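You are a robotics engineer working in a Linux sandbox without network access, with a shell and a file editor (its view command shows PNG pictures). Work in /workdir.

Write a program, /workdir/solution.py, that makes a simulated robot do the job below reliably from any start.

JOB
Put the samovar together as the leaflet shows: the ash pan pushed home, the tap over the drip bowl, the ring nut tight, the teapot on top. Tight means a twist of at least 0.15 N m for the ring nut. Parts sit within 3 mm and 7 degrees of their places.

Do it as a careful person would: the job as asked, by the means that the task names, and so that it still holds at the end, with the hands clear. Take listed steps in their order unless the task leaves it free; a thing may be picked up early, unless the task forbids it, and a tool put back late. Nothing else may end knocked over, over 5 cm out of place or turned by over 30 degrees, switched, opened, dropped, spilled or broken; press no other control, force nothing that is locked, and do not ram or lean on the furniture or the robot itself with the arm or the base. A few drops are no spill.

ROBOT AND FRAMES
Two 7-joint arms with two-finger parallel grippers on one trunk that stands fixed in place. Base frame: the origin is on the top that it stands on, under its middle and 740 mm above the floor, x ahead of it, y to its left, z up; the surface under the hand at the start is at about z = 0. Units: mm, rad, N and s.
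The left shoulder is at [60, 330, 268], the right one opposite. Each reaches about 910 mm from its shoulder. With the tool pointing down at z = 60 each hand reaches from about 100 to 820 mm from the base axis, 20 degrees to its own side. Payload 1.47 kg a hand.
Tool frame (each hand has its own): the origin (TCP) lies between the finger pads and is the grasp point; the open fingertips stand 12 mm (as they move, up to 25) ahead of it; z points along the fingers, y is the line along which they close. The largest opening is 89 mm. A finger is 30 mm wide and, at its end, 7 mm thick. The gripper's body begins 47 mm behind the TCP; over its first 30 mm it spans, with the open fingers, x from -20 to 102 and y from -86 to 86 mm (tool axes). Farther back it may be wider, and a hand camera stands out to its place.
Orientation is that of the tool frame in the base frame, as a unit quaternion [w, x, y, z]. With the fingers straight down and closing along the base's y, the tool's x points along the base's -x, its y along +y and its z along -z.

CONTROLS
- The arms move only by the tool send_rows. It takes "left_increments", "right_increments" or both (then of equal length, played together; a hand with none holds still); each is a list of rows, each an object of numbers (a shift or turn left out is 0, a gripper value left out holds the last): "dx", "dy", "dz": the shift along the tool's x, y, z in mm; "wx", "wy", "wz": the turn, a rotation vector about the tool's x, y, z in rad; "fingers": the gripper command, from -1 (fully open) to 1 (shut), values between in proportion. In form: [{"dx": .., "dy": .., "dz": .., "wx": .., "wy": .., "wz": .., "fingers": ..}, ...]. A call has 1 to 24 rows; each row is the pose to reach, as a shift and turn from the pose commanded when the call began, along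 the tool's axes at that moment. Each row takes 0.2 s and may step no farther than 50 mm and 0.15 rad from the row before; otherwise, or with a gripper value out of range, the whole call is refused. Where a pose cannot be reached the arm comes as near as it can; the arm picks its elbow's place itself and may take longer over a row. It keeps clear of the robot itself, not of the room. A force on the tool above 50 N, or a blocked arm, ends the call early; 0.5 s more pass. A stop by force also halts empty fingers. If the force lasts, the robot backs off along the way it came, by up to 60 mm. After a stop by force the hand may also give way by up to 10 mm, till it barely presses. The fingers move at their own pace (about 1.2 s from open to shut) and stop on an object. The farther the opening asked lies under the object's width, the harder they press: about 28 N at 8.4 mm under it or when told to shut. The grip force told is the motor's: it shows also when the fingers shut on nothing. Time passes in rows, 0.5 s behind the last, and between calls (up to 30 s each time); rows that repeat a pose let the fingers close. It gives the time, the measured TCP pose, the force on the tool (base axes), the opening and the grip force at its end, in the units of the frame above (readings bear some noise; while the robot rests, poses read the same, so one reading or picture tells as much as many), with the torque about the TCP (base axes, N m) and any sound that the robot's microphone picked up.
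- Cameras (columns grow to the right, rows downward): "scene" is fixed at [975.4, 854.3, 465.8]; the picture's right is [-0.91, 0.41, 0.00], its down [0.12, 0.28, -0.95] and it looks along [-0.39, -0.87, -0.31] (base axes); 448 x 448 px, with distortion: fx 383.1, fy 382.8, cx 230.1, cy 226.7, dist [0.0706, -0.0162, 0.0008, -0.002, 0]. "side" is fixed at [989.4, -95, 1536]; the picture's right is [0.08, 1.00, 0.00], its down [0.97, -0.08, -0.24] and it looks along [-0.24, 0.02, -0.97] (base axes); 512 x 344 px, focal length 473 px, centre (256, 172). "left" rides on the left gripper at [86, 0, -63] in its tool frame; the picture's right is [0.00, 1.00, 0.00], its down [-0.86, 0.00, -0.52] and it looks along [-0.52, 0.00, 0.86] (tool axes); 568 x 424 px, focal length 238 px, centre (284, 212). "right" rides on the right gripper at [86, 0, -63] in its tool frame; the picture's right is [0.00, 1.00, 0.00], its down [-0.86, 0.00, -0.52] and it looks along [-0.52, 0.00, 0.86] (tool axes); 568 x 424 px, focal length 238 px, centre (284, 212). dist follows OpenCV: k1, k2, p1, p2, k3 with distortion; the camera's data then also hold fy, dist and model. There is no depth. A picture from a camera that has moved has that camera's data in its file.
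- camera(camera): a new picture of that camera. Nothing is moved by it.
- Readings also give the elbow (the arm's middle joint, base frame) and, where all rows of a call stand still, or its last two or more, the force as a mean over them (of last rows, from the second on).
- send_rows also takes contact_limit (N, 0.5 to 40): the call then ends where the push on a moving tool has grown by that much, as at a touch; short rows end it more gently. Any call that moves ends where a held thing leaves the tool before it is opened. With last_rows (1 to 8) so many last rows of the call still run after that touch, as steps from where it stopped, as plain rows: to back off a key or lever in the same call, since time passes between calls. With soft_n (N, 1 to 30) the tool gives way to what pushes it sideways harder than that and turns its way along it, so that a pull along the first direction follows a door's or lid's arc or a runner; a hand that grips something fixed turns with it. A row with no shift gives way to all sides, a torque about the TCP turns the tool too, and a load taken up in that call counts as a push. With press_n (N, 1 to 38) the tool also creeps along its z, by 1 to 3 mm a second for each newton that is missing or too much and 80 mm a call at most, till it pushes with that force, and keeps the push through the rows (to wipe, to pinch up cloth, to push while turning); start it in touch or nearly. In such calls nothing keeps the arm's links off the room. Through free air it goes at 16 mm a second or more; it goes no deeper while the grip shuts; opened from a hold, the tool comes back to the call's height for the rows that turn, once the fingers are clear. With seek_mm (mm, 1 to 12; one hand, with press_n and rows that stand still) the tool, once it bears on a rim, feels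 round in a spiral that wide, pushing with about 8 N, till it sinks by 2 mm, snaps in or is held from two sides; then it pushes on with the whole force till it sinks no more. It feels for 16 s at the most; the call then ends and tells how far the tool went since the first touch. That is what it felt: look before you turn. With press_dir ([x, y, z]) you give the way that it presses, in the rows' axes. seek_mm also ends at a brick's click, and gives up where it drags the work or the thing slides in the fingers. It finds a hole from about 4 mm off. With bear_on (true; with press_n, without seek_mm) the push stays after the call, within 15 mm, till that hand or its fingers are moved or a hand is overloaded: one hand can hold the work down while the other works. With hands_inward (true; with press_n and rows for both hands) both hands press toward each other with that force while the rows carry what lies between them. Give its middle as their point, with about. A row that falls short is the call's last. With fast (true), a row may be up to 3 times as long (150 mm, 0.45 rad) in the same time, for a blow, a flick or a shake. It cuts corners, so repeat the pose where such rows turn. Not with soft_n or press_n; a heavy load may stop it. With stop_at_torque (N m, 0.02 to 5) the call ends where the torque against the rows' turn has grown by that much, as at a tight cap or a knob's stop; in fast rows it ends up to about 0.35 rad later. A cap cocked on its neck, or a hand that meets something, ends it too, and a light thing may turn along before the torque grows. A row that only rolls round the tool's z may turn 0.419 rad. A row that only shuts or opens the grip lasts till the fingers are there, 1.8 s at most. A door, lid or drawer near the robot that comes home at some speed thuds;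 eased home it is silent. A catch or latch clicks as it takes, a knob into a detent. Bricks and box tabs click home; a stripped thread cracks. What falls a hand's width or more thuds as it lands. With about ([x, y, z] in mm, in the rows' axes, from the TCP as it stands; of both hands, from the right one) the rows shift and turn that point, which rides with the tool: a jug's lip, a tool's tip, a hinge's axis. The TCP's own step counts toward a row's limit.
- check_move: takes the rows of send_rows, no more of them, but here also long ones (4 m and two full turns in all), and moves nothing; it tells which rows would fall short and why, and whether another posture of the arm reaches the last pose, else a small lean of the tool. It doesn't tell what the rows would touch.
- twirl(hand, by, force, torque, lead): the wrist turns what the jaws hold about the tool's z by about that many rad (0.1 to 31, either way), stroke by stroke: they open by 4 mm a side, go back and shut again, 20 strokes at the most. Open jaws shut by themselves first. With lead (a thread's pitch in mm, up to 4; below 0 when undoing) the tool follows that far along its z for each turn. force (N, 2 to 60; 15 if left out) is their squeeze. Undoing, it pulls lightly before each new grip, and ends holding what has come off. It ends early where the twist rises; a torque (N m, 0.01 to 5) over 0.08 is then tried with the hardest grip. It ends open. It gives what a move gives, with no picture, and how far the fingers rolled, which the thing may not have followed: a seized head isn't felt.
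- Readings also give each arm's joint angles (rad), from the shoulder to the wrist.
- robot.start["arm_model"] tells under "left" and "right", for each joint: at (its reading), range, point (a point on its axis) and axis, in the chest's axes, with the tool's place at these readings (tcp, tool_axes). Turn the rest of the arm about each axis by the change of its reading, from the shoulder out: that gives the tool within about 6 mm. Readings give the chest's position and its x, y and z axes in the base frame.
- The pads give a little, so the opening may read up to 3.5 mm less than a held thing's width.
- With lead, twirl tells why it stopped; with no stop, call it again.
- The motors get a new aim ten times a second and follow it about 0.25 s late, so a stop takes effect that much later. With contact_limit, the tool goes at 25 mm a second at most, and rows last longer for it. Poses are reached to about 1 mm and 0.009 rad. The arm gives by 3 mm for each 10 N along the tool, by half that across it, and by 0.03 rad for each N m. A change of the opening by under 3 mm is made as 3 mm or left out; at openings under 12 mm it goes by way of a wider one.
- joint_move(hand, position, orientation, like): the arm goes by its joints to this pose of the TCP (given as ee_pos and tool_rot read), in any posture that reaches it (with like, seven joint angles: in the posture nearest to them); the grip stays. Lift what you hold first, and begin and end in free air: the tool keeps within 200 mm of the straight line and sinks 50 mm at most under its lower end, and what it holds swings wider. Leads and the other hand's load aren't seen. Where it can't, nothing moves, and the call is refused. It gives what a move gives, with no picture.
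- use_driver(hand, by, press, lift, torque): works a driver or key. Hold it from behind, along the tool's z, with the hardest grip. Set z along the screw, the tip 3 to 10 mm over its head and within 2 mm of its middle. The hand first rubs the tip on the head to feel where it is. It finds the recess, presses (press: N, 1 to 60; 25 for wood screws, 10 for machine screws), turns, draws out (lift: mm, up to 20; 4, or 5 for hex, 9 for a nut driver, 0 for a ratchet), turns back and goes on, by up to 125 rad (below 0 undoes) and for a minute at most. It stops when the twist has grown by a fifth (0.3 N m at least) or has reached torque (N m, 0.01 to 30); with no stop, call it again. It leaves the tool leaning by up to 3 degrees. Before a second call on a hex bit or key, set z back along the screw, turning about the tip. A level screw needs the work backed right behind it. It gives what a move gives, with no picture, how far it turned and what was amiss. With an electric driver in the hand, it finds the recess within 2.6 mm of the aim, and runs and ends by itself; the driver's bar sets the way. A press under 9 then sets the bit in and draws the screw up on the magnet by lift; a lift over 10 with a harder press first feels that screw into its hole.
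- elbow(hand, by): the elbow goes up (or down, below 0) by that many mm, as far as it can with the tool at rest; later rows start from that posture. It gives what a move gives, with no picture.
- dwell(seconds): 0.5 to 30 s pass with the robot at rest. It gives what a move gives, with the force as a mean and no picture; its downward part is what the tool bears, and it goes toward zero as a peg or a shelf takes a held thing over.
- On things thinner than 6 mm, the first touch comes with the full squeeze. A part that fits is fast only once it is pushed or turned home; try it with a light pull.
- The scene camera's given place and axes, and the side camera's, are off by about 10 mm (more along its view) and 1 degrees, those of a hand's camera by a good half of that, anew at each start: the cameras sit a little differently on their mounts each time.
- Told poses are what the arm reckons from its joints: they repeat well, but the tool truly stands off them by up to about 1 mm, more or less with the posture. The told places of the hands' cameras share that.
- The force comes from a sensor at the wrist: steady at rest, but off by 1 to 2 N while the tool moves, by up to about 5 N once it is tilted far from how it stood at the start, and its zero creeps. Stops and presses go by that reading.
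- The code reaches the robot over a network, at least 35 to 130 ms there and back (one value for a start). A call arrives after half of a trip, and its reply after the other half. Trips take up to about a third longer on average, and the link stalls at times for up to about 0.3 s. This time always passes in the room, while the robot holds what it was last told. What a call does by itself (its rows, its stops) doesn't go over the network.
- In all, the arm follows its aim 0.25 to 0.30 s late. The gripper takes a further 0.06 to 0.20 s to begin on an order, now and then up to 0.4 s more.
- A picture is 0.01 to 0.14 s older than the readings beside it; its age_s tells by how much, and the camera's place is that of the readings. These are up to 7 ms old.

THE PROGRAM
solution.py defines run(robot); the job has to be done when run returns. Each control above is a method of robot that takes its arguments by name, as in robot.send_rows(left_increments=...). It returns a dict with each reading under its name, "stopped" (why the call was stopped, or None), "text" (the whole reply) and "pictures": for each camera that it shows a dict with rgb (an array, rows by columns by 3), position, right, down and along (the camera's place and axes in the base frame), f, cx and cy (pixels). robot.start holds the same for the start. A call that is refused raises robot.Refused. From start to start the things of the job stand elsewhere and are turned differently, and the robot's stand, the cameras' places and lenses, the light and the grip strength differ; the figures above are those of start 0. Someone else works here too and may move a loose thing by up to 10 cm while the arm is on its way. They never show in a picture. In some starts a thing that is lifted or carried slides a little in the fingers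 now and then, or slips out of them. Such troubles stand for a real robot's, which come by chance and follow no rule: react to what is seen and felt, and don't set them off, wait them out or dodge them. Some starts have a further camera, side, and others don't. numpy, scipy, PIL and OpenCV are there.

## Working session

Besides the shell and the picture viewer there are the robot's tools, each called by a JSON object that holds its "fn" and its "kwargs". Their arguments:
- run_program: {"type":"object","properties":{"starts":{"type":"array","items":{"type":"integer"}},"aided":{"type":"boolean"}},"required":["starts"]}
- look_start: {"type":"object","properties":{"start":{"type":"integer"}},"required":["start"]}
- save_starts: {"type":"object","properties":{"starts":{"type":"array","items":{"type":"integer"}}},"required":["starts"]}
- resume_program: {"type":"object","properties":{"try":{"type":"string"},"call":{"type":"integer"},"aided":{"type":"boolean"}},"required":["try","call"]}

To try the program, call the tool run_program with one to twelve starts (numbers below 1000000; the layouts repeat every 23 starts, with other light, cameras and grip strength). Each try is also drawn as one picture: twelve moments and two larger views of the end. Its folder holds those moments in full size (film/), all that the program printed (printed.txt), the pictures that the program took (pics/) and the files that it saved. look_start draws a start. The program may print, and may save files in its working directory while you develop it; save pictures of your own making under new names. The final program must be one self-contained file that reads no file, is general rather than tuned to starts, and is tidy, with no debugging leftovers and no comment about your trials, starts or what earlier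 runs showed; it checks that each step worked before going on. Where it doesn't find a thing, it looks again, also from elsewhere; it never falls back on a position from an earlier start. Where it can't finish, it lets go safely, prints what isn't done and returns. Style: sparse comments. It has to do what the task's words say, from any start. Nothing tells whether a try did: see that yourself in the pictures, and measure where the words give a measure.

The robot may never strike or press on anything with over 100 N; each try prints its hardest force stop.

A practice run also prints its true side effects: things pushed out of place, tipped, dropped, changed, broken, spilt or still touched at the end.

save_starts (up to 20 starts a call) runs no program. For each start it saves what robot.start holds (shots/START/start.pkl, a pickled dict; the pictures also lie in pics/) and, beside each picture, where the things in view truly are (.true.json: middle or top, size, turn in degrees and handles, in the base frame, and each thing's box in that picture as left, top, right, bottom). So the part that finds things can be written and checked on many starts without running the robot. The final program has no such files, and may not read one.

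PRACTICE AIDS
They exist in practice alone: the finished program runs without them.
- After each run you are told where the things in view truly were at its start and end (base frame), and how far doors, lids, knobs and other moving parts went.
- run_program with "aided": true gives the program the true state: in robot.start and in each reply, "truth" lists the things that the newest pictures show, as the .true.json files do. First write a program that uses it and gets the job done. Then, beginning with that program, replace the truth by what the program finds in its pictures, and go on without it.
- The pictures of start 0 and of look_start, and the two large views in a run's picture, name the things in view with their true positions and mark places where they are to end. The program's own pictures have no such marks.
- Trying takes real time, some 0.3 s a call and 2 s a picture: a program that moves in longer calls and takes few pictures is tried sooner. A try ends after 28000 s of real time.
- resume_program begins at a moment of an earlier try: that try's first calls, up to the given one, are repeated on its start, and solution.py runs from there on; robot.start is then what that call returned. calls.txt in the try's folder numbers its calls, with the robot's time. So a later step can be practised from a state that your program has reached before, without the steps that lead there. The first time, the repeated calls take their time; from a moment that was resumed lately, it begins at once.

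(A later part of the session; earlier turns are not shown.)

```bash
cd /workdir; ls; wc -l src/*; cat mk.sh; cat ed.py; cat lg.sh; ls runs | tail -40
```

```text
__pycache__
ba2.py
ba_mounts.pkl
ba_test.py
d4
d5
dev.py
devtail.py
dimfit.py
e1.py
e2.py
ed.py
fing.pkl
fing_fit.py
ja.py
kin_test.py
lg.sh
lib0.py
meas.py
mk.sh
mont.py
o1.txt
o2.txt
offl.py
pics
plan_test.py
runs
shapes0.py
shots
show2.py
sm.py
solution.py
src
src_v1
start0
t.py
t1.py
t2.py
t3.py
truth_all.txt
ts.py
v
vw.py
zoom.py
  162 src/a_kin.py
  192 src/b_geo.py
  198 src/c_parts.py
  135 src/d_see.py
  185 src/e_find.py
  233 src/f_plan.py
  156 src/g_hand.py
  217 src/h_job.py
  324 src/i_job.py
 1802 total
#!/bin/bash
cd /workdir; cat src/[a-z]_*.py "$@" > solution.py; python3 -m py_compile solution.py
def sub(fn,a,b,cnt=1):
    import glob
    fn=glob.glob('/workdir/src/'+fn+'_*.py')[0] if len(fn)==1 else fn
    s=open(fn).read(); assert a in s,(fn,a); open(fn,'w').write(s.replace(a,b,cnt))
def swap(fn,start,end,new):
    import glob
    fn=glob.glob('/workdir/src/'+fn+'_*.py')[0]
    s=open(fn).read(); i=s.index(start); j=s.index(end,i+1) if end else len(s); open(fn,'w').write(s[:i]+new+s[j:])
#!/bin/bash
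# lg.sh run from to : compact log
awk -v a="$2" -v b="$3" '{split($1,x,"#"); n=x[2]+0} n>=a && n<=b' runs/$1/log.txt | grep -v "^[^ ]*    [lr] joint .*qerr [0-9.]* *$" | sed -E "s/ +/ /g; s/\[ /[/g; s/ \]/]/g; s/'contact_limit'/c/; s/send_ //; s/stopped in row ([0-9]+) \([a-z ]+\): (.{25}).*(heard.*)?/STOP\1 \2 \3/; s/\(real.*//; s/samovar //" | cut -c1-${4:-170}
003_start0
004_start17
005_start0
005_start12
005_start21
005_start7
006_start13
006_start4
007_start1016
007_start1027
007_start1030
008_start1016
008_start1027
008_start1030
009_start1012
009_start1013
009_start1014
009_start1017
009_start1019
009_start1021
009_start1023
009_start1026
009_start1031
009_start1033
010_start2070
010_start2071
010_start2073
010_start2075
010_start2077
010_start2079
010_start2080
010_start2084
010_start2088
010_start2089
010_start2090
010_start2092
```

```bash
cd /workdir; cat src/a_kin.py src/b_geo.py src/c_parts.py
```

```text
"""Assemble the samovar in the leaflet's order.

Parts are found by fitting their outlines to hand-camera pictures, grips and
paths are chosen with a model of the arms and the table, and each part is
lowered by feel and checked before the next one is taken.
"""
from contextlib import contextmanager, suppress
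from functools import partial
from itertools import combinations, islice, product

import cv2
import numpy as np
from scipy.optimize import least_squares, linear_sum_assignment
from scipy.sparse.csgraph import dijkstra
from scipy.spatial.transform import Rotation

HANDS = ('left', 'right')
UP = np.array([0., 0., 1.])
rad = np.radians
norm = np.linalg.norm


# ---------------------------------------------------------------- frames

def frame(p=(0, 0, 0), R=None):
    T = np.eye(4)
    T[:3, 3] = p
    if R is not None:
        T[:3, :3] = R
    return T


def turn(v):
    return Rotation.from_rotvec(v).as_matrix()


def turn_of(R):
    return Rotation.from_matrix(R).as_rotvec()


def about_z(a):
    return turn([0, 0, a])


def about_y(a):
    return turn([0, a, 0])


def inv(T):
    return frame(-T[:3, :3].T @ T[:3, 3], T[:3, :3].T)


def apply(T, p):
    return np.asarray(p, float) @ T[:3, :3].T + T[:3, 3]


def shifted(T, d):
    T = np.array(T)
    T[..., :3, 3] += d
    return T


def unit(v):
    return v / np.maximum(norm(v, axis=-1, keepdims=True), 1e-9)


def wrap(a):
    return (a + np.pi) % (2 * np.pi) - np.pi


def yaw_of(T):
    return np.arctan2(T[1, 0] - T[0, 1], T[0, 0] + T[1, 1])


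def tilt_of(T):
    return np.arccos(np.clip(T[2, 2], -1, 1))


def upright(p, yaw=0.):
    return frame(p, about_z(yaw))


def hand_axes(heading, pitch):
    """Tool axes with the camera toward `heading` and the fingers leaning that way by `pitch`."""
    return about_z(heading) @ about_y(-pitch) @ np.diag([1., -1., -1.])


def between(A, B, t):
    return frame(A[:3, 3] + t * (B[:3, 3] - A[:3, 3]), A[:3, :3] @ turn(t * turn_of(A[:3, :3].T @ B[:3, :3])))


# ---------------------------------------------------------------- arms

# link, place on the upstretched arm (x, z from the shoulder), radius
ARM_BALLS = [(2, 0, 90, 60), (2, 0, 150, 60), (2, 10, 200, 60), (2, 30, 245, 64), (2, 52, 293, 76), (3, 0, 320, 66),
             (4, -25, 390, 60), (4, -25, 460, 60), (4, -25, 530, 60), (4, -25, 590, 64), (4, -25, 636, 72),
             (5, -101, 620, 58), (5, -101, 675, 54), (5, -101, 722, 48)]


class Arm:
    """Batched kinematics of one arm."""

    def __init__(self, model, chest):
        self.limits = np.array(model['range'])
        self.origin = np.array(model['at'])
        self.axis = unit(np.array(model['axis']) @ chest[:3, :3].T)
        self.point = apply(chest, model['point'])
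        u, _, v = np.linalg.svd(np.array(model['tool_axes']).T)
        self.tool = chest @ frame(model['tcp'], u @ v)
        self.cross = np.array([np.cross(np.eye(3), a) for a in self.axis])
        self.shoulder = self.point[0]
        self.sense = np.sign(self.axis[0, 2])
        straight = self.links(np.zeros((1, 7)))[0]
        self.carrier = [link for link, *_ in ARM_BALLS]
        self.radii = np.array([r for *_, r in ARM_BALLS])
        self.spots = np.array([[*apply(inv(straight[link]), self.shoulder + (x, 0, z)), 1]
                               for link, x, z, _ in ARM_BALLS])

    def links(self, q):
        d = q - self.origin
        M = np.zeros(d.shape + (4, 4))
        M[..., :3, :3] = (np.eye(3) + np.sin(d)[..., None, None] * self.cross
                          + (1 - np.cos(d))[..., None, None] * (self.cross @ self.cross))
        M[..., :3, 3] = self.point - np.einsum('njab,jb->nja', M[..., :3, :3], self.point)
        M[..., 3, 3] = 1
        for j in range(1, 7):
            M[:, j] = M[:, j - 1] @ M[:, j]
        return M

    def pose(self, q):
        return self.links(np.atleast_2d(q))[:, 6] @ self.tool

    def balls(self, q):
        return np.einsum('nkab,kb->nka', self.links(np.atleast_2d(q))[:, self.carrier, :3], self.spots)

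    def solve(self, T, seed=None):
        """Elbow-up joint angles for the poses T, and whether each pose is reached."""
        T = np.asarray(T).reshape(-1, 4, 4)
        if seed is None:
            w = T[:, :3, 3] - 247 * T[:, :3, 2] - self.shoulder
            q = np.tile([0., 0.2, 0., 1.6, 0., 1.2, 0.], (len(T), 1))
            q[:, 0] = self.sense * np.arctan2(w[:, 1], w[:, 0])
            D = self.pose(q)[:, :3, :3].transpose(0, 2, 1) @ T[:, :3, :3]
            q[:, 6] = self.sense * np.arctan2(D[:, 1, 0] - D[:, 0, 1], D[:, 0, 0] + D[:, 1, 1])
        else:
            q = np.array(np.broadcast_to(seed, (len(T), 7)), float)
        ease = np.diag([0, 0, 2., 0, .25, 0, 0])
        for _ in range(22):
            M = self.links(q)
            now = M[:, 6] @ self.tool
            a = np.einsum('njab,jb->nja', M[..., :3, :3], self.axis)
            p = np.einsum('njab,jb->nja', M[..., :3, :3], self.point) + M[..., :3, 3]
            J = np.concatenate([np.cross(a, now[:, None, :3, 3] - p), 200 * a], 2)
            e = np.c_[T[:, :3, 3] - now[:, :3, 3], 200 * turn_of(T[:, :3, :3] @ now[:, :3, :3].transpose(0, 2, 1))]
            miss = norm(e, axis=1)
            H = J @ J.transpose(0, 2, 1) + ease + (.2 + 15 * miss)[:, None, None] * np.eye(7)
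            step = np.linalg.solve(H, J @ e[..., None] - (q @ ease)[..., None])[..., 0]
            q += step / np.maximum(1, abs(step).max(1, keepdims=True) / .5)
            q[:, :6] = np.clip(q[:, :6], self.limits[:6, 0] + .05, self.limits[:6, 1] - .05)
            q[:, 3] = np.maximum(q[:, 3], .5)
        q[:, 6] = wrap(q[:, 6])
        return q, (miss < 1) & (abs(q[:, 6]) < self.limits[6, 1] - .08)


# ---------------------------------------------------------------- solids

class Solid:
    """A counter-clockwise polygon, swept into a body by a subclass and set at `place` in its part."""

    def __init__(self, polygon, place=None, drawn=True):
        self.a = np.array(polygon, float)
        if np.sum(self.a[:, 0] * np.roll(self.a[:, 1], -1) - self.a[:, 1] * np.roll(self.a[:, 0], -1)) < 0:
            self.a = self.a[::-1]
        self.d = np.roll(self.a, -1, 0) - self.a
        self.length = norm(self.d, axis=1)
        self.normal = unit(self.d[:, ::-1] * [1, -1])
        self.before = np.roll(self.normal, 1, 0)
        self.sharp = (self.normal * self.before).sum(1) < .8
        self.place = np.eye(4) if place is None else place
        self.back = inv(self.place)
        self.drawn = drawn

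    def flat_distance(self, p, sides=slice(None)):
        w = p[:, None] - self.a
        t = np.clip((w * self.d).sum(2) / self.length ** 2, 0, 1)
        gap = norm(w - t[..., None] * self.d, axis=2)[:, sides].min(1)
        crosses = (w[..., 1] >= 0) != (w[..., 1] >= self.d[:, 1])
        left = (self.d[:, 0] * w[..., 1] - self.d[:, 1] * w[..., 0]) * self.d[:, 1] > 0
        return np.where((crosses & left).sum(1) % 2, -gap, gap)


def spread(length, step):
    n = max(1, int(round(length / step)))
    return (np.arange(n) + .5) / n


def within(p, bounds, reach):
    return np.maximum(bounds[0] - p, p - bounds[1]).max(-1) < reach


def ring_points(r, z, angle):
    return np.stack(np.broadcast_arrays(r * np.cos(angle), r * np.sin(angle), z), -1)


class Lathe(Solid):
    """The polygon (radius, height) turned about z."""

    def __init__(self, polygon, place=None, drawn=True):
        super().__init__(polygon, place, drawn)
        r, top = self.a.max(0)
        self.bounds = np.array([[-r, -r, self.a[:, 1].min()], [r, r, top]])

    def distance(self, p):
        off_axis = (self.a[:, 0] > 0) | (self.d[:, 0] != 0)
        return self.flat_distance(np.c_[np.hypot(p[:, 0], p[:, 1]) + 1e-6, p[:, 2]], off_axis)

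    def hits(self, p, ray):
        dz = np.where(abs(self.d[:, 1]) < 1e-3, 1e-3, self.d[:, 1])
        k = self.d[:, 0] / dz
        r, dr = self.a[:, 0] + k * (p[:, 2:] - self.a[:, 1]), k * ray[:, 2:]
        a = (ray[:, :2] ** 2).sum(1)[:, None] - dr ** 2 + 1e-9
        b = (p[:, :2] * ray[:, :2]).sum(1)[:, None] - r * dr
        root = b * b - a * ((p[:, :2] ** 2).sum(1)[:, None] - r * r)
        hit = False
        for sign in (-1, 1):
            t = (-b + sign * np.sqrt(abs(root))) / a
            along = (p[:, 2:] + t * ray[:, 2:] - self.a[:, 1]) / dz
            hit = hit | (root > 0) & (t > 0) & (t < 1) & (along >= 0) & (along <= 1)
        return hit.any(1)

    def outline(self, eye, step):
        """Points, tangents, outward normals and silhouette flags of the edges seen from the eye."""
        reach, toward = np.hypot(eye[0], eye[1]) + 1e-6, np.arctan2(eye[1], eye[0])
        for (r, z), d, n, m, sharp, size in zip(self.a, self.d, self.normal, self.before, self.sharp, self.length):
            if r > 0:
                angle = 2 * np.pi * spread(2 * np.pi * r, step)
                out = reach * np.cos(angle - toward) - r
                rim = (n[0] * out + n[1] * (eye[2] - z) > 0) != (m[0] * out + m[1] * (eye[2] - z) > 0)
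                angle, rim = angle[rim | sharp], rim[rim | sharp]
                yield (ring_points(r, z, angle), ring_points(1, 0, angle + np.pi / 2),
                       ring_points(*unit(n + m), angle), rim)
            if n[0] > .05 and size > step / 2 and abs(cos := (r - n[1] * (eye[2] - z) / n[0]) / reach) < 1:
                t = spread(size, step)
                for angle in toward + np.arccos(cos) * np.array([[-1], [1]]) * np.ones(len(t)):
                    yield (ring_points(r + t * d[0], z + t * d[1], angle), ring_points(*d / size, angle),
                           ring_points(*n, angle), t > 0)

    def surface(self, step):
        for (r, z), d, n, size in zip(self.a, self.d, self.normal, self.length):
            for t in spread(size, step) if r > 0 or d[0] else ():
                angle = 2 * np.pi * spread(2 * np.pi * (r + t * d[0]), step)
                yield ring_points(r + t * d[0], z + t * d[1], angle), ring_points(*n, angle)


class Prism(Solid):
    """The polygon (x, y) drawn up from z = low to z = high."""

    def __init__(self, polygon, low, high, place=None, drawn=True):
        super().__init__(polygon, place, drawn)
        self.low, self.high = low, high
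        self.bounds = np.array([[*self.a.min(0), low], [*self.a.max(0), high]])

    def distance(self, p):
        d = np.c_[self.flat_distance(p[:, :2]), np.maximum(self.low - p[:, 2], p[:, 2] - self.high)]
        return norm(np.maximum(d, 0), axis=1) + np.minimum(d.max(1), 0)

    def hits(self, p, ray):
        n = np.r_[np.c_[self.normal, 0 * self.length], [UP, -UP]]
        room = np.r_[(self.normal * self.a).sum(1), self.high, -self.low] - p @ n.T
        rate = ray @ n.T + 1e-9
        t = room / rate
        return np.where(rate < 0, t, 0).max(1) < np.minimum(np.where(rate > 0, t, 1).min(1), 1)

    def outline(self, eye, step):
        for a, d, n, m, sharp, size in zip(self.a, self.d, self.normal, self.before, self.sharp, self.length):
            faces = n @ (eye[:2] - a) > 0
            t = spread(size, step)[:, None]
            for z, up in ((self.low, -1), (self.high, 1)) if size > step / 2 else ():
                yield (np.c_[a + t * d, z + 0 * t], np.r_[d / size, 0] + 0 * t, np.r_[n, up] * .7 + 0 * t,
                       np.full(len(t), faces != (up * (eye[2] - z) > 0)))
            rim = faces != (m @ (eye[:2] - a) > 0)
            if (sharp or rim) and self.high - self.low > step / 2:
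                t = spread(self.high - self.low, step)[:, None]
                yield (np.c_[a + 0 * t, self.low + t * (self.high - self.low)], UP + 0 * t,
                       np.r_[unit(n + m), 0] + 0 * t, np.full(len(t), rim))

    def surface(self, step):
        for a, d, n, size in zip(self.a, self.d, self.normal, self.length):
            t = spread(size, step)[:, None]
            for z in self.low + (self.high - self.low) * spread(self.high - self.low, step):
                yield np.c_[a + t * d, z + 0 * t], np.r_[n, 0] + 0 * t
        low, span = self.a.min(0), np.ptp(self.a, axis=0)
        grid = np.stack(np.meshgrid(spread(span[0], step), spread(span[1], step)), -1).reshape(-1, 2) * span + low
        grid = grid[self.flat_distance(grid) < 0]
        for z, up in ((self.low, -UP), (self.high, UP)):
            yield np.c_[grid, np.full(len(grid), z)], np.tile(up, (len(grid), 1))


def box(x0, x1, y0, y1, z0, z1, drawn=True):
    return Prism([(x0, y0), (x1, y0), (x1, y1), (x0, y1)], z0, z1, drawn=drawn)


def tube(inner, outer, low, high, x=0, y=0, drawn=True):
    return Lathe([(inner, low), (outer, low), (outer, high), (inner, high)], frame([x, y, 0]), drawn)


def rod(a, b, r0, r1=None, drawn=True):
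    """A round bar; only its long sides count as edges."""
    d = np.subtract(b, a, dtype=float)
    place = frame(a, Rotation.align_vectors([d], [UP])[0].as_matrix())
    bar = Lathe([(0, 0), (r0, 0), (r1 or r0, norm(d)), (0, norm(d))], place, drawn)
    bar.sharp[:] = False
    return bar


class Shape:
    """Solids in one frame, each with the name of its material."""

    def __init__(self, step=5, **by_material):
        self.solids = [s for group in by_material.values() for s in group]
        skin = [(apply(s.place, p), n @ s.place[:3, :3].T, np.full(len(p), name))
                for name, group in by_material.items() for s in group for p, n in s.surface(step)]
        self.skin, self.facing, self.material = map(np.concatenate, zip(*skin))
        self.bounds = np.array([self.skin.min(0) - 3, self.skin.max(0) + 3])
        self.centre = self.bounds.mean(0)
        self.radius = norm(self.skin - self.centre, axis=1).max() + 3

    def distance(self, p, reach):
        """The signed distance of each point, or its reach where it lies farther off."""
        found = np.array(reach, float)
        for s in self.solids:
            q = apply(s.back, p)
            near = within(q, s.bounds, found.clip(0))
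            if near.any():
                found[near] = np.minimum(found[near], s.distance(q[near]))
        return found

    def hides(self, p, eye):
        hidden = np.zeros(len(p), bool)
        ray = eye - p
        t = np.clip(((self.centre - p) * ray).sum(1) / (ray * ray).sum(1), 0, 1)
        near = norm(p + t[:, None] * ray - self.centre, axis=1) < self.radius
        for s in self.solids if near.any() else ():
            q = apply(s.back, p[near])
            hidden[near] |= s.hits(q, apply(s.back, eye) - q)
        return hidden

    def outline(self, eye, step):
        """The edge points that the shape itself doesn't hide, with tangents and weights."""
        found = [(apply(s.place, p), t @ s.place[:3, :3].T, n @ s.place[:3, :3].T, rim)
                 for s in self.solids if s.drawn for p, t, n, rim in s.outline(apply(s.back, eye), step)]
        p, t, n, rim = map(np.concatenate, zip(*found))
        seen = ~self.hides(p + .4 * n, eye)
        return p[seen], t[seen], np.where(rim[seen], 1, .6)


# ---------------------------------------------------------------- gripper

WIDEST = 88.7
MOUNT = frame([86.35, 0, -63.2], about_y(-.5437) @ about_z(np.pi / 2))


def linkage(width):
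    sin = (width / 2 - 8.94) / 55
    return sin, np.sqrt(1 - sin ** 2)


def fingertip(width):
    return 55 * linkage(width)[1] - 30


def gripper_balls(width):
    """The gripper as balls (x, y, z, radius) in the tool frame."""
    (sin, cos), tip = linkage(width), fingertip(width)
    side = [(x, width / 2 + 4, tip - z, 4) for x in (-12, -4, 4, 12) for z in (4, 11, 18)]
    side += [(x, width / 2 + 6.5, tip - z, 6.5) for x in (-10, 0, 10) for z in (26, 36)]
    side += [(x, y + along * sin + out * cos, z + along * cos - out * sin, 9) for x in (-7, 7)
             for y, z, along, out in ((20, -76, 55, 0), (20, -76, 35, 0), (35, -91, 55, 0), (35, -91, 47, 16),
                                      (35, -91, 28, 14))]
    side += [(0, 10, -67, 21), (0, 31, -67, 21), (0, 22, -95, 31), (0, 16, -125, 37)]
    camera = [(86, 0, -63, 19), (72, 0, -77, 9), (60, 0, -89, 9), (48, 0, -102, 9)]
    return np.r_[side, np.multiply(side, [1, -1, 1, 1]), camera]


def gripper_corners(width):
    """Corner points of the blocks that stand in the hand camera's picture."""
    tip = fingertip(width)
    blocks = [((-15, 18), (0, 8), (-30, 0)), ((-15, 18), (0, 14), (-45, -18)), ((-15, 12), (0, 30), (-70, -42))]
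    corners = [np.array(list(product(*block))) + [0, width / 2, tip] for block in blocks]
    body = np.array(list(product((-22, 22), (-55, 55), (-60, -45))), float)
    return corners + [c * [1, -1, 1] for c in corners] + [body]


def pinches(point, depth, width, headings, pitches):
    """Tool poses that take a band of that depth, with the fingers reaching down to `point`."""
    pad = np.array(list(product(np.linspace(-16, 16, 33), [0], fingertip(width) - np.arange(36))))
    poses = []
    for heading, pitch in product(rad(headings), rad(pitches)):
        R = hand_axes(heading, pitch)
        p = pad @ R.T
        low = p[:, 2].min()
        poses.append(frame(np.subtract(point, [*p[p[:, 2] < low + depth, :2].mean(0), low]), R))
    return poses


# ---------------------------------------------------------------- parts

ROUND = 24
SIDEWAYS = frame(R=[[0, 0, 1], [1, 0, 0], [0, 1, 0]])
PITCHES = (-60, -45, -30, -15, 0, 15, 30, 45, 60)


class Setback(Exception):
    """A step didn't work out."""


class Part:
    """A thing on the table. A loose part belongs `at` a point of the part it goes `on`, coming from `entry`."""

    def __init__(self, name, shape, turns=ROUND, on=None, at=(0, 0, 0), entry=(0, 0, 0), grips=(), width=0,
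                 gape=22, squeeze=10, margin=4, drop=0, play=(0,), push=6, short=2.5, leeway=2.8, sight=None):
        self.name, self.shape, self.turns = name, shape, turns
        self.on, self.at, self.entry = on, np.array(at, float), np.array(entry, float)
        self.grips, self.width, self.opening = np.array(grips), width, min(width + gape, WIDEST)
        self.squeeze, self.margin, self.drop, self.play = squeeze, margin, drop, rad(play)
        self.push, self.short, self.leeway = push, short, leeway
        self.sight = shape.centre if sight is None else sight
        self.awkward = np.array([2.5 * np.arctan2(G[2, 0], -G[2, 2]) ** 2 for G in grips])
        self.pose, self.placed, self.lost, self.tried = None, False, False, []
        cells = np.unique((shape.skin // (4 + shape.radius / 10)).astype(int), axis=0, return_index=True)[1]
        self.balls = np.c_[shape.skin[cells], np.full(len(cells), 2)]

    def twins(self, T):
        return np.array([T @ upright((0, 0, 0), 2 * np.pi * k / self.turns) for k in range(self.turns)])

    def centre(self):
        return apply(self.pose, self.shape.centre)

    def home(self):
        guide = self.on
        while guide.turns > 1:
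            guide = guide.on
        return upright(apply(self.on.pose, self.at), yaw_of(guide.pose))

    def nearest_home(self):
        """Its place, turned as little from its present pose as its symmetry allows."""
        if self.turns == ROUND:
            return upright(self.home()[:3, 3], yaw_of(self.pose))
        return max(self.twins(self.home()), key=lambda T: T[:3, 0] @ self.pose[:3, 0])

    def missed(self, how):
        self.lost = True
        return Setback(f'the {self.name} {how}')

    def lead_in(self):
        """Where the hand lets go of it, and the way from there back to where it is free."""
        home = self.home()
        return raised(home, self.drop), home[:3, :3] @ self.entry - self.drop * UP


def bodies(parts):
    return [(part.shape, part.pose) for part in parts]


def make_base():
    half = [(-54.5, 58), (-51, 66.5), (-42.5, 70), (56, 70), (132, 41), (140, 29.5)]
    return Part('samovar base', Shape(
        brass=[Prism(half + [(x, -y) for x, y in half[::-1]], 0, 7.5), box(-39, 39, -39, 39, 40.5, 44),
               box(31.5, 35.5, -36, 36, 7.5, 40.5), box(-35.5, -31.5, -36, 36, 7.5, 40.5),
               box(-31.5, 31.5, -36, -33, 7.5, 40.5, False), tube(0, 27, 44, 75, drawn=False),
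               tube(0, 35.5, 75, 80), tube(22, 24.5, 7.5, 9.5, x=103.3)],
        copper=[tube(17.5, 20, 80, 256)]), turns=1, margin=1, sight=(30, 0, 90), width=40,
        grips=pinches((0, 0, 228), 28, 40, range(0, 360, 15), (0, 15, 30)))


def make_tank(base):
    bar = [(0, -28.5), (6, -28.5), (8.2, -12), (8.2, 12), (6, 28.5), (0, 28.5)]
    wall = [(22.5, 0), (36, 0), (55, 25), (64, 50), (64, 118), (59.5, 118), (59.5, 50), (52, 26), (37, 9), (22.5, 9)]
    tap = [(0, 10), (4.2, 10), (5.2, 20), (9.8, 23), (9.8, 48.5), (7, 48.5), (7, 24), (0, 24)]
    stays = [rod((19 * x, 59 * y, 92), (24 * x, 98 * y, 96.5), 3) for x, y in product((-1, 1), repeat=2)]
    grips = [upright((0, 0, 0), a) @ G for a in np.arange(24) * np.pi / 12
             for G in pinches((61.7, 0, 88), 30, 4.5, (90, -90), (30, 45, 60))]
    return Part('samovar tank', Shape(
        steel=[Lathe(wall)], brass=[Lathe(tap, frame([100, 0, 0])), rod((58, 0, 34), (91, 0, 34), 5), *stays],
        dark=[Lathe(bar, frame([0, y, 96.5]) @ SIDEWAYS) for y in (-98, 98)]),
        turns=1, on=base, at=(0, 0, 88), entry=(0, 0, 168), grips=grips, width=9.5, gape=16, short=10)


def make_teapot(crown):
    body = [(0, 0), (30.5, 0), (30.5, 3), (40, 15), (46.5, 31), (41.5, 50), (27.3, 63), (27.3, 66), (23, 66),
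            (23, 5), (0, 5)]
    loop = [(0, 40, 50.5), (0, 65, 52), (0, 72, 38), (0, 65, 27), (0, 42, 22)]
    return Part('teapot', Shape(china=[
        Lathe(body), rod((0, -42, 25), (0, -60, 40), 7, 5.5), rod((0, -60, 40), (0, -72, 61.5), 5.5, 4),
        *(rod(a, b, 4.5) for a, b in zip(loop, loop[1:]))]),
        turns=1, on=crown, at=(0, 0, 32.5), entry=(0, 0, 7.5), width=9, gape=20, short=4.5, leeway=1.8,
        grips=pinches((0, 66, 25), 30, 9, (90, -90), PITCHES))


def make_parts():
    """The base and the loose parts in the leaflet's order."""
    base = make_base()
    pan = Part('ash pan', Shape(
        black=[box(-28, 28, -32.5, 33, 0, 24)], brass=[box(-33.5, 33.5, 33, 36, 0, 33.5), box(-5, 5, 36, 58, 3, 6)],
        dark=[Lathe([(0, 7), (7.3, 7), (7.3, 27.5), (5, 30), (0, 30)], frame([0, 58.5, 0]))]),
        turns=1, on=base, at=(0, 3.3, 7.5), entry=(0, 69, 0), width=14.5, gape=20,
        grips=pinches((0, 66, 10), 18, 14.5, (90, -90), (-22, -15, -9, -4, 4, 9, 15, 30))
        + pinches((0, 58.5, 10), 18, 14.5, (75, 90, 105, -75, -90, -105), PITCHES))
    bowl = Part('drip bowl', Shape(copper=[Lathe(
        [(0, 0), (20.5, 0), (20.5, 5), (27, 14), (28.5, 32), (26, 32), (25.8, 14), (17.5, 4), (0, 4)])]),
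        on=base, at=(103.3, 0, 7.5), entry=(0, 0, 3), width=57, grips=pinches((0, 0, 16), 16, 57, [0], PITCHES))
    ring = Part('sealing ring', Shape(rubber=[tube(21.3, 30, 0, 8)]), on=base, at=(0, 0, 80), entry=(0, 0, 176),
                width=60, squeeze=6, drop=135, short=10, grips=pinches((0, 0, 1), 7, 60, [0], PITCHES))
    tank = make_tank(base)
    head = [(4.5, 27), (11.8, 39.5), (11.8, 42.5), (2.8, 52)]
    key = Part('tap key', Shape(
        brass=[Lathe([(0, 0), (5, 0), (5.5, 24), (7.5, 24), (7.5, 27), (0, 27)])],
        dark=[Prism(head + [(-y, z) for y, z in head[::-1]], -3, 3, SIDEWAYS)]),
        turns=2, on=tank, at=(100.3, 0, 23.5), entry=(0, 0, 25), width=6, gape=22, drop=6, push=3.5, short=4,
        play=(0, -15, 15, -30, 30, -45, 45), grips=pinches((0, 0, 39), 11, 6, [90], PITCHES))
    knob = [(0, 10), (7.2, 10), (7.2, 28), (5.5, 29.5), (0, 29.5)]
    lid = Part('tank lid', Shape(
        brass=[Lathe([(57, 0), (59, 0), (59, 5.5), (65, 5.5), (65, 8), (34, 18), (30, 22), (21.5, 22), (21.5, 17),
                      (57, 5)])], dark=[Lathe(knob, frame([0, y, 0])) for y in (-52, 52)]),
        turns=2, on=tank, at=(0, 0, 112.5), entry=(0, 0, 50), width=14.4, gape=14, short=4,
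        grips=pinches((0, 52, 19), 10, 14.4, (0, 180), PITCHES))
    nut = Part('ring nut', Shape(copper=[tube(20.8, 27.8, 0, 18)]), on=base, at=(0, 0, 222), entry=(0, 0, 34),
               width=55.5, short=11, grips=pinches((0, 0, 5), 13, 55.5, [0], PITCHES))
    crown = Part('crown', Shape(brass=[Lathe(
        [(21.7, 0), (24.8, 0), (24.8, 21), (37, 32), (37.8, 40), (35, 40), (33, 33), (23.8, 33), (21.7, 24)])]),
        on=base, at=(0, 0, 240), entry=(0, 0, 16), width=75.5, short=6,
        grips=pinches((0, 0, 24), 16, 75.5, [0], PITCHES))
    teapot = make_teapot(crown)
    infuser = Part('infuser', Shape(steel=[Lathe(
        [(0, 0), (19.5, 0), (22, 36), (27, 36), (27, 46), (22.5, 46), (18.8, 1.5), (0, 1.5)])]),
        on=teapot, at=(0, 0, 30.5), entry=(0, 0, 36), width=54, short=6,
        grips=pinches((0, 0, 37), 9, 54, [0], PITCHES))
    cap = Part('teapot lid', Shape(
        china=[Lathe([(0, 0), (20, 0), (20, 7), (26.8, 7), (26.8, 10), (18, 17), (5, 23), (0, 23)])],
        brass=[Lathe([(0, 23), (3, 23), (3, 25), (7, 30), (7, 37), (1.5, 43), (0, 43)])]),
        on=infuser, at=(0, 0, 39.5), entry=(0, 0, 7), width=14, short=4.5,
        grips=pinches((0, 0, 25), 12, 14, [0], PITCHES))
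    return base, [pan, bowl, ring, tank, key, lid, nut, crown, teapot, infuser, cap]


def make_fixtures():
    board = Part('board', Shape(25, wood=[box(-165, 165, -430, 430, 0, 12)]), turns=2, margin=0)
    edgewise = upright((0, 0, 0), -np.pi / 2) @ SIDEWAYS
    leaflet = Part('leaflet', Shape(25, china=[Prism([(-96, 0), (96, 0), (-55, 265)], -210, 210, edgewise)]),
                   turns=1, margin=12)
    stand = Part('key stand', Shape(wood=[tube(5.5, 12, 0, 16)]), at=(108, -222, 12))
    return board, leaflet, stand
```

```bash
cd /workdir; cat src/d_see.py src/e_find.py
```

```text
# ---------------------------------------------------------------- pictures

# usual tones and their scatter
COLOURS = {'dark': [(.27, .27, 3.95), (.14, .2, .35)], 'black': [(.18, .14, 3.5), (.14, .16, .45)],
           'brass': [(.3, .8, 4.7), (.17, .25, .8)], 'copper': [(.62, .48, 4.55), (.2, .22, .8)],
           'china': [(.08, .11, 5.25), (.1, .11, .45)], 'steel': [(.08, .12, 4.9), (.1, .11, .8)],
           'rubber': [(.82, .28, 4.7), (.25, .16, .6)], 'wood': [(.25, .33, 4.8), (.12, .12, .45)]}


def blur(image, sigma):
    return cv2.GaussianBlur(image, (0, 0), sigma)


def sample(image, u):
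    flat = u.reshape(-1, 2).astype(np.float32)
    grid = np.resize(flat, (len(flat) // 1024 + 1, 1024, 2))
    found = cv2.remap(image, grid, None, cv2.INTER_LINEAR).reshape((-1,) + image.shape[2:])
    return found[:len(flat)].reshape(u.shape[:-1] + image.shape[2:])


def across(u, ahead):
    return unit(ahead - u)[..., ::-1] * [1, -1]


def edge_tensor(rgb, mask):
    grey = rgb.mean(2)
    mixed = np.dstack([grey, blur(rgb @ np.float32([[1, 0], [-1, .8], [0, -.8]]), .7)])
    scale = (mask / (8 * blur(grey, 3) + 240))[..., None]
    gx, gy = cv2.Sobel(mixed, -1, 1, 0) * scale, cv2.Sobel(mixed, -1, 0, 1) * scale
    return np.dstack([(gx * gx).sum(2), (gx * gy).sum(2), (gy * gy).sum(2)])


def contrast(J, n):
    """How much more the picture changes along n than across it."""
    along = J[..., 0] * n[..., 0] ** 2 + 2 * J[..., 1] * n[..., 0] * n[..., 1] + J[..., 2] * n[..., 1] ** 2
    return np.maximum(np.sqrt(abs(along)) - 1.5 * np.sqrt(abs(J[..., 0] + J[..., 2] - along)), 0)


def edginess(change):
    return change ** 2 / (change ** 2 + .025 ** 2)


def tones(rgb):
    """Log ratios of red to green and green to blue, and log brightness."""
    c = np.log(rgb + 8)
    return np.stack([c[..., 0] - c[..., 1], c[..., 1] - c[..., 2], c.mean(-1)], -1)


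def likeness(tone, material):
    usual, scatter = np.float32(COLOURS[material])
    return np.exp(-.5 * (((tone - usual) / scatter) ** 2).sum(-1))


class View:
    """A picture with its camera's pose; `cover` lists corner points of what blocks its sight."""

    def __init__(self, picture, pose, cover=()):
        self.eye, self.back = pose[:3, 3], inv(pose)
        self.focal, self.middle = picture['f'], np.array([picture['cx'], picture['cy']]) - .5
        self.rgb, rgb = picture['rgb'], blur(picture['rgb'].astype(np.float32), .6)
        self.open = np.zeros(rgb.shape[:2], np.uint8)
        self.open[3:-3, 3:-3] = 255
        for corners in cover:
            cv2.fillConvexPoly(self.open, cv2.convexHull(self.project(corners).round().astype(np.int32)), 0)
        self.open = cv2.erode(self.open, np.ones((5, 5)))
        self.tensor = edge_tensor(rgb, self.open > 0)

    def colours(self, p):
        return sample(blur(self.rgb.astype(np.float32), .6), self.project(p))

    def project(self, p):
        c = apply(self.back, p)
        return c[..., :2] / np.maximum(c[..., 2:], 1) * self.focal + self.middle

    def features(self):
        """Sight lines to distinctive spots, and what these look like."""
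        spots, looks = cv2.SIFT_create(900, contrastThreshold=.015).detectAndCompute(self.rgb[..., 1], self.open)
        u = (np.reshape([spot.pt for spot in spots], (-1, 2)) - self.middle) / self.focal
        return unit(np.c_[u, np.ones(len(u))] @ self.back[:3, :3]), looks

    def shows(self, p):
        return (sample(self.open, self.project(p)) == 255) & (apply(self.back, p)[..., 2] > 10)

    def edges(self, p, tangent, blurred):
        """For model edge points: image normals, offsets to the picture's edges and how sure these are."""
        u = self.project(p)
        n = across(u, self.project(p + .1 * tangent))
        steps = int(5 * blurred) + 4
        offset = np.arange(-steps, steps + 1) * .5
        e = contrast(sample(self.tensor, u[:, None] + offset[:, None] * n[:, None]), n[:, None])
        before, here, after = e[:, :-2], e[:, 1:-1], e[:, 2:]
        offset = offset[1:-1] + .25 * ((after - before) / np.maximum(2 * here - before - after, 1e-6)).clip(-1, 1)
        pull = ((here > before) & (here >= after)) * edginess(here) * np.exp(-.5 * (offset / blurred) ** 2)
        share = pull ** 2 / ((pull ** 2).sum(1, keepdims=True) + 1e-9)
        return n, (share * offset).sum(1), pull.max(1)

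    def outline(self, shape, T, others=()):
        step = np.clip(3 * norm(apply(T, shape.centre) - self.eye) / self.focal, 1.5, 6)
        p, tangent, weight = shape.outline(apply(inv(T), self.eye), step)
        p, tangent = apply(T, p), tangent @ T[:3, :3].T
        seen = self.shows(p)
        for other, pose in others:
            back = inv(pose)
            seen[seen] = ~other.hides(apply(back, p[seen] + .6 * unit(self.eye - p[seen])), apply(back, self.eye))
        return p[seen], tangent[seen], weight[seen]


def fit(bodies, views, others, give, blurs=(3, 2, 1.3, .8), focus=None):
    """The rigid motion, expected within `give`, that lays (shape, pose) pairs on the edges seen; and the match."""
    pivot = apply(bodies[0][1], bodies[0][0].centre) if focus is None else focus
    M, stiff, match = np.eye(4), 1 / np.square(give), 0
    for blurred in blurs:
        moved, back = [(shape, M @ T) for shape, T in bodies], inv(M)
        outlines = [[np.concatenate(a) for a in zip(*(view.outline(*body, others + moved[:k] + moved[k + 1:])
                                                      for k, body in enumerate(moved)))] for view in views]
        for _ in range(4):
            centre, since = apply(M, pivot), M @ back
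            H, b, found, total = np.diag(stiff), -stiff * np.r_[centre - pivot, turn_of(M[:3, :3])], 0, 5
            for view, (p, tangent, weight) in zip(views, outlines):
                if len(p):
                    p = apply(since, p)
                    if focus is not None:
                        weight = weight * 2 / (1 + (norm(p - centre, axis=1) / 35) ** 2)
                    n, offset, sure = view.edges(p, tangent @ since[:3, :3].T, blurred)
                    c = apply(view.back, p)
                    g = np.c_[n, -(n * c[:, :2]).sum(1) / c[:, 2]] * view.focal / c[:, 2:] @ view.back[:3, :3]
                    J = np.c_[g, np.cross(p - centre, g)]
                    w = weight * sure / (2 * blurred ** 2 + 2)
                    H, b = H + J.T * w @ J, b + J.T @ (w * offset)
                    found, total = found + weight @ sure, total + weight.sum()
            step = 1.3 * np.linalg.solve(H, b)
            M, match = frame(centre + step[:3], turn(step[3:])) @ frame(-centre) @ M, found / total
    return M, match


# ---------------------------------------------------------------- searching

DIRECTIONS = 8
GRID = 3.5
BYTE = 250


class TopView:
    """A view turned to look straight down, as layers of edge directions and colours; rows run along x."""
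    half = 230

    def __init__(self, view):
        self.eye, self.focal = view.eye, view.focal
        slope = np.arange(-self.half, self.half + 1) / view.focal
        rays = np.stack([*np.meshgrid(slope, slope, indexing='ij'), np.full((len(slope),) * 2, -1)], -1)
        rgb, shown = view.colours(view.eye + 100 * rays), view.shows(view.eye + 100 * rays)
        weight = np.float32(shown * (1 - norm(rays[..., :2], axis=2) / slope[-1]).clip(0, .5))
        tensor, tone = edge_tensor(rgb, shown), tones(rgb)

        def packed(layer, levelled):
            return np.int8(np.round(BYTE * weight * (layer - levelled * blur(layer, 14))))

        self.weight = np.int8(BYTE * weight)
        self.layers = {name: packed(likeness(tone, name), .3) for name in COLOURS}
        for k in range(DIRECTIONS):
            a = np.pi * k / DIRECTIONS
            edge = edginess(contrast(tensor, np.float32([np.cos(a), -np.sin(a)])))
            self.layers[k] = packed(blur(cv2.dilate(edge, np.ones((3, 3))), .7), .8)

    def read(self, layer, point, xs, ys):
        scale = self.focal / max(self.eye[2] - point[2], 1)
        i, j = (((along + point[k] - self.eye[k]) * scale + self.half + .5).astype(int).clip(0, 2 * self.half)
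                for k, along in enumerate((xs, ys)))
        return layer[i][:, j]


def thinned(items, count):
    return np.random.default_rng(0).permutation(len(items))[:count]


def marks(shape, T):
    """Points of the shape seen from above, each with the layer it should show in and its weight."""
    eye = apply(inv(T), apply(T, shape.centre) + 500 * UP)
    p, tangent, weight = shape.outline(eye, max(2, shape.radius / 10))
    tangent = tangent @ T[:3, :3].T
    k = np.round(np.arctan2(tangent[:, 1], tangent[:, 0]) / np.pi * DIRECTIONS).astype(int) % DIRECTIONS
    edges = thinned(p, 60)
    top = np.flatnonzero(shape.facing @ T[2, :3] > .3)
    top = top[~shape.hides(shape.skin[top] + .5 * shape.facing[top], eye)]
    top = top[thinned(top, 20)]
    return ([(apply(T, p[i]), k[i], weight[i] / weight[edges].sum()) for i in edges]
            + [(apply(T, shape.skin[i]), shape.material[i], .4 / len(top)) for i in top])


def scan(shape, stances, tops, area):
    """Slide each stance over the area (x from, x to, y from, y to); yields the poses that stand out, best first."""
    xs, ys = np.arange(*area[:2], GRID), np.arange(*area[2:], GRID)
    best, which = np.zeros((len(xs), len(ys))), np.zeros((len(xs), len(ys)), int)
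    for n, T in enumerate(stances):
        score, seen, spots = 0 * best, 0 * best + .4 * BYTE, marks(shape, T)
        for top in tops:
            near = tuple(slice(*np.searchsorted(along, top.eye[k] + np.array([-1, 1]) * (top.eye[2] + shape.radius)))
                         for k, along in enumerate((xs, ys)))
            x, y = xs[near[0]], ys[near[1]]
            score[near] += sum(np.float32(w) * top.read(top.layers[key], p, x, y) for p, key, w in spots)
            seen[near] += np.mean([top.read(top.weight, p, x, y) for p, *_ in spots[::8]], 0)
        which[score / seen > best] = n
        best = np.maximum(best, score / seen)
    while best.max() > 0:
        i, j = np.unravel_index(best.argmax(), best.shape)
        yield best[i, j], shifted(stances[which[i, j]], [xs[i], ys[j], 0])
        best[np.hypot(xs[:, None] - xs[i], ys - ys[j]) < 8 + shape.radius / 4] = 0


def resting(shape, R, floor):
    """The shape turned by R, with its middle over the origin and its lowest point on the floor."""
    return frame([*-(R @ shape.centre)[:2], floor - (shape.skin @ R[2]).min()], R)


def stances(part, fallen=False):
    """Ways in which a part may stand on the board or lean over its edge; or else lie."""
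    yaws = [about_z(a) for a in np.arange(0, 2 * np.pi / part.turns, np.pi / 12)]
    if fallen:
        rolls = yaws[::3]
        ways = [about_z(a) @ about_y(np.pi / 2) @ R for a in np.arange(16) * np.pi / 8 for R in rolls]
        return [resting(part.shape, R, 12) for R in ways + [about_y(np.pi) @ R for R in yaws]]
    leans = [turn(ring_points(.45, 0, k * np.pi / 2)) for k in range(4 * (part.turns == ROUND))]
    return [resting(part.shape, R, 12) for R in yaws] + [resting(part.shape, R, 0) for R in leans]


def variants(part, T, board):
    """The ways a part may stand on, beside or over the board's edge, or turned round, with its top where T has it."""
    if tilt_of(T) > .9:
        return []
    shape, middle = part.shape, apply(inv(board.pose) @ T, part.shape.centre)[:2]
    outside = abs(middle) - board.shape.bounds[1, :2]
    k = outside.argmax()
    hinge, top = np.cross(UP, board.pose[:3, k] * np.sign(middle[k])), [*shape.centre[:2], shape.bounds[1, 2]]
    inner, outer = outside[k] < -.6 * shape.radius, outside[k] > .8 * shape.radius
    ways = [(0, 12)] if inner else [(0, 0)] if outer else [(0, 12), (0, 0), (.25, 0), (.55, 0)]
    ways = [resting(shape, turn(lean * hinge) @ about_z(yaw_of(T)), floor) for lean, floor in ways]
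    ways = [shifted(W, (apply(T, top) - apply(W, top)) * [1, 1, 0]) for W in ways]
    return ways + [W @ upright((0, 0, 0), np.pi) for W in ways if part.turns == 1]


def overlaps(part, T, other):
    """Whether the part at T would be in, over or under the other thing."""
    p = apply(inv(other.pose) @ T, part.balls[:, :3])
    eyes = apply(inv(other.pose), apply(T, part.shape.centre) + [2000 * UP, -2000 * UP])
    return np.mean(other.shape.hides(p, eyes[0]) | other.shape.hides(p, eyes[1])) > .3


def nearest_views(views, p, count):
    seeing = [view for view in views if view.shows(p + 15 * np.r_[np.eye(3), -np.eye(3)]).all()]
    return sorted(seeing, key=lambda view: norm((view.eye - p) * [1, 1, .5]))[:count]


def colour_match(shape, T, views):
    found = [0]
    for view in views:
        eye = apply(inv(T), view.eye)
        k = np.flatnonzero((unit(eye - shape.skin) * shape.facing).sum(1) > .4)
        k = k[thinned(k, 150)]
        k = k[~shape.hides(shape.skin[k] + .5 * shape.facing[k], eye) & view.shows(apply(T, shape.skin[k]))]
        tone = tones(view.colours(apply(T, shape.skin[k]))) if len(k) else []
        found += [likeness(t, material) for t, material in zip(tone, shape.material[k])]
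    return np.mean(found)


def shared_out(parts, found):
    """For each part one of its (rating, pose) pairs, such that no place is given twice and the sum is greatest."""
    places, offers = [], {}
    for i, part in enumerate(parts):
        for rating, T in sorted(found[i], key=lambda offer: offer[0]):
            p = apply(T, part.shape.centre)
            j = next((j for j, place in enumerate(places) if norm(place - p) < 28), len(places))
            places += [p] * (j == len(places))
            offers[i, j] = rating, T
    table = np.zeros((len(parts), len(parts) + len(places)))
    for key, (rating, _) in offers.items():
        table[key] = rating
    return [offers.get(key, (0, None)) for key in zip(*linear_sum_assignment(table, maximize=True))]


def matched_points(views):
    """Spots that two views show alike, placed where their sight lines cross."""
    found = [np.zeros((0, 3))]
    for (a, rays_a, looks_a), (b, rays_b, looks_b) in combinations([(v.eye, *v.features()) for v in views], 2):
        if 90 < norm(a - b) < 500 and min(len(rays_a), len(rays_b)) > 5:
            pairs = cv2.BFMatcher(crossCheck=True).match(looks_a, looks_b)
            r, s = rays_a[[m.queryIdx for m in pairs]], rays_b[[m.trainIdx for m in pairs]]
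            n = np.cross(r, s)
            reach = (np.cross(b - a, s) * n).sum(1) / ((n * n).sum(1) + 1e-9)
            found.append((a + reach[:, None] * r)[(abs(unit(n) @ (b - a)) < 3) & (norm(n, axis=1) > .2) & (reach > 0)])
    return np.concatenate(found)


def sloping_sheets(points):
    """The points and the upward normal of each sloping plane over the table, the fullest first."""
    points = points[(abs(points - [450, 0, 155]) < [450, 800, 125]).all(1)]
    points = points[np.unique(points // 8, axis=0, return_index=True)[1]]
    while len(points) > 15:
        a, b, c = points[np.random.default_rng(0).integers(len(points), size=(3, 6000))]
        on = [(abs((points - p) @ n) < 4) & (norm(points - p, axis=1) < 330) & (.35 < abs(n[2]) < .85)
              for p, n in zip(a, unit(np.cross(b - a, c - a)))]
        on = max(on, key=np.sum)
        if on.sum() < 10:
            return
        n = np.linalg.svd(points[on] - points[on].mean(0), full_matrices=False)[2][2]
        yield points[on], n * np.sign(n[2])
        points = points[~on]


def leaflet_poses(shape, points, normal):
    """Poses, standing or on its back, that put the leaflet's face into the plane of the points."""
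    standing = normal[2] < .6
    R = about_z(np.arctan2(normal[1], normal[0]) + (0 if standing else np.pi))
    R = R @ about_y(np.arccos(normal[2]) * (1 if standing else -1) - rad(60))
    lateral, slope = R[:, 1], np.cross(normal, R[:, 1])
    middle = points.mean(0) + lateral * np.mean(np.percentile((points - points.mean(0)) @ lateral, [2, 98]))
    T = frame(middle - R @ [20, 0, 132], R)
    T = shifted(T, slope / slope[2] * ((0 if standing else 6) - apply(T, shape.skin)[:, 2].min() + 5))
    return [shifted(T, d * lateral) for d in range(-90, 91, 18)]
```

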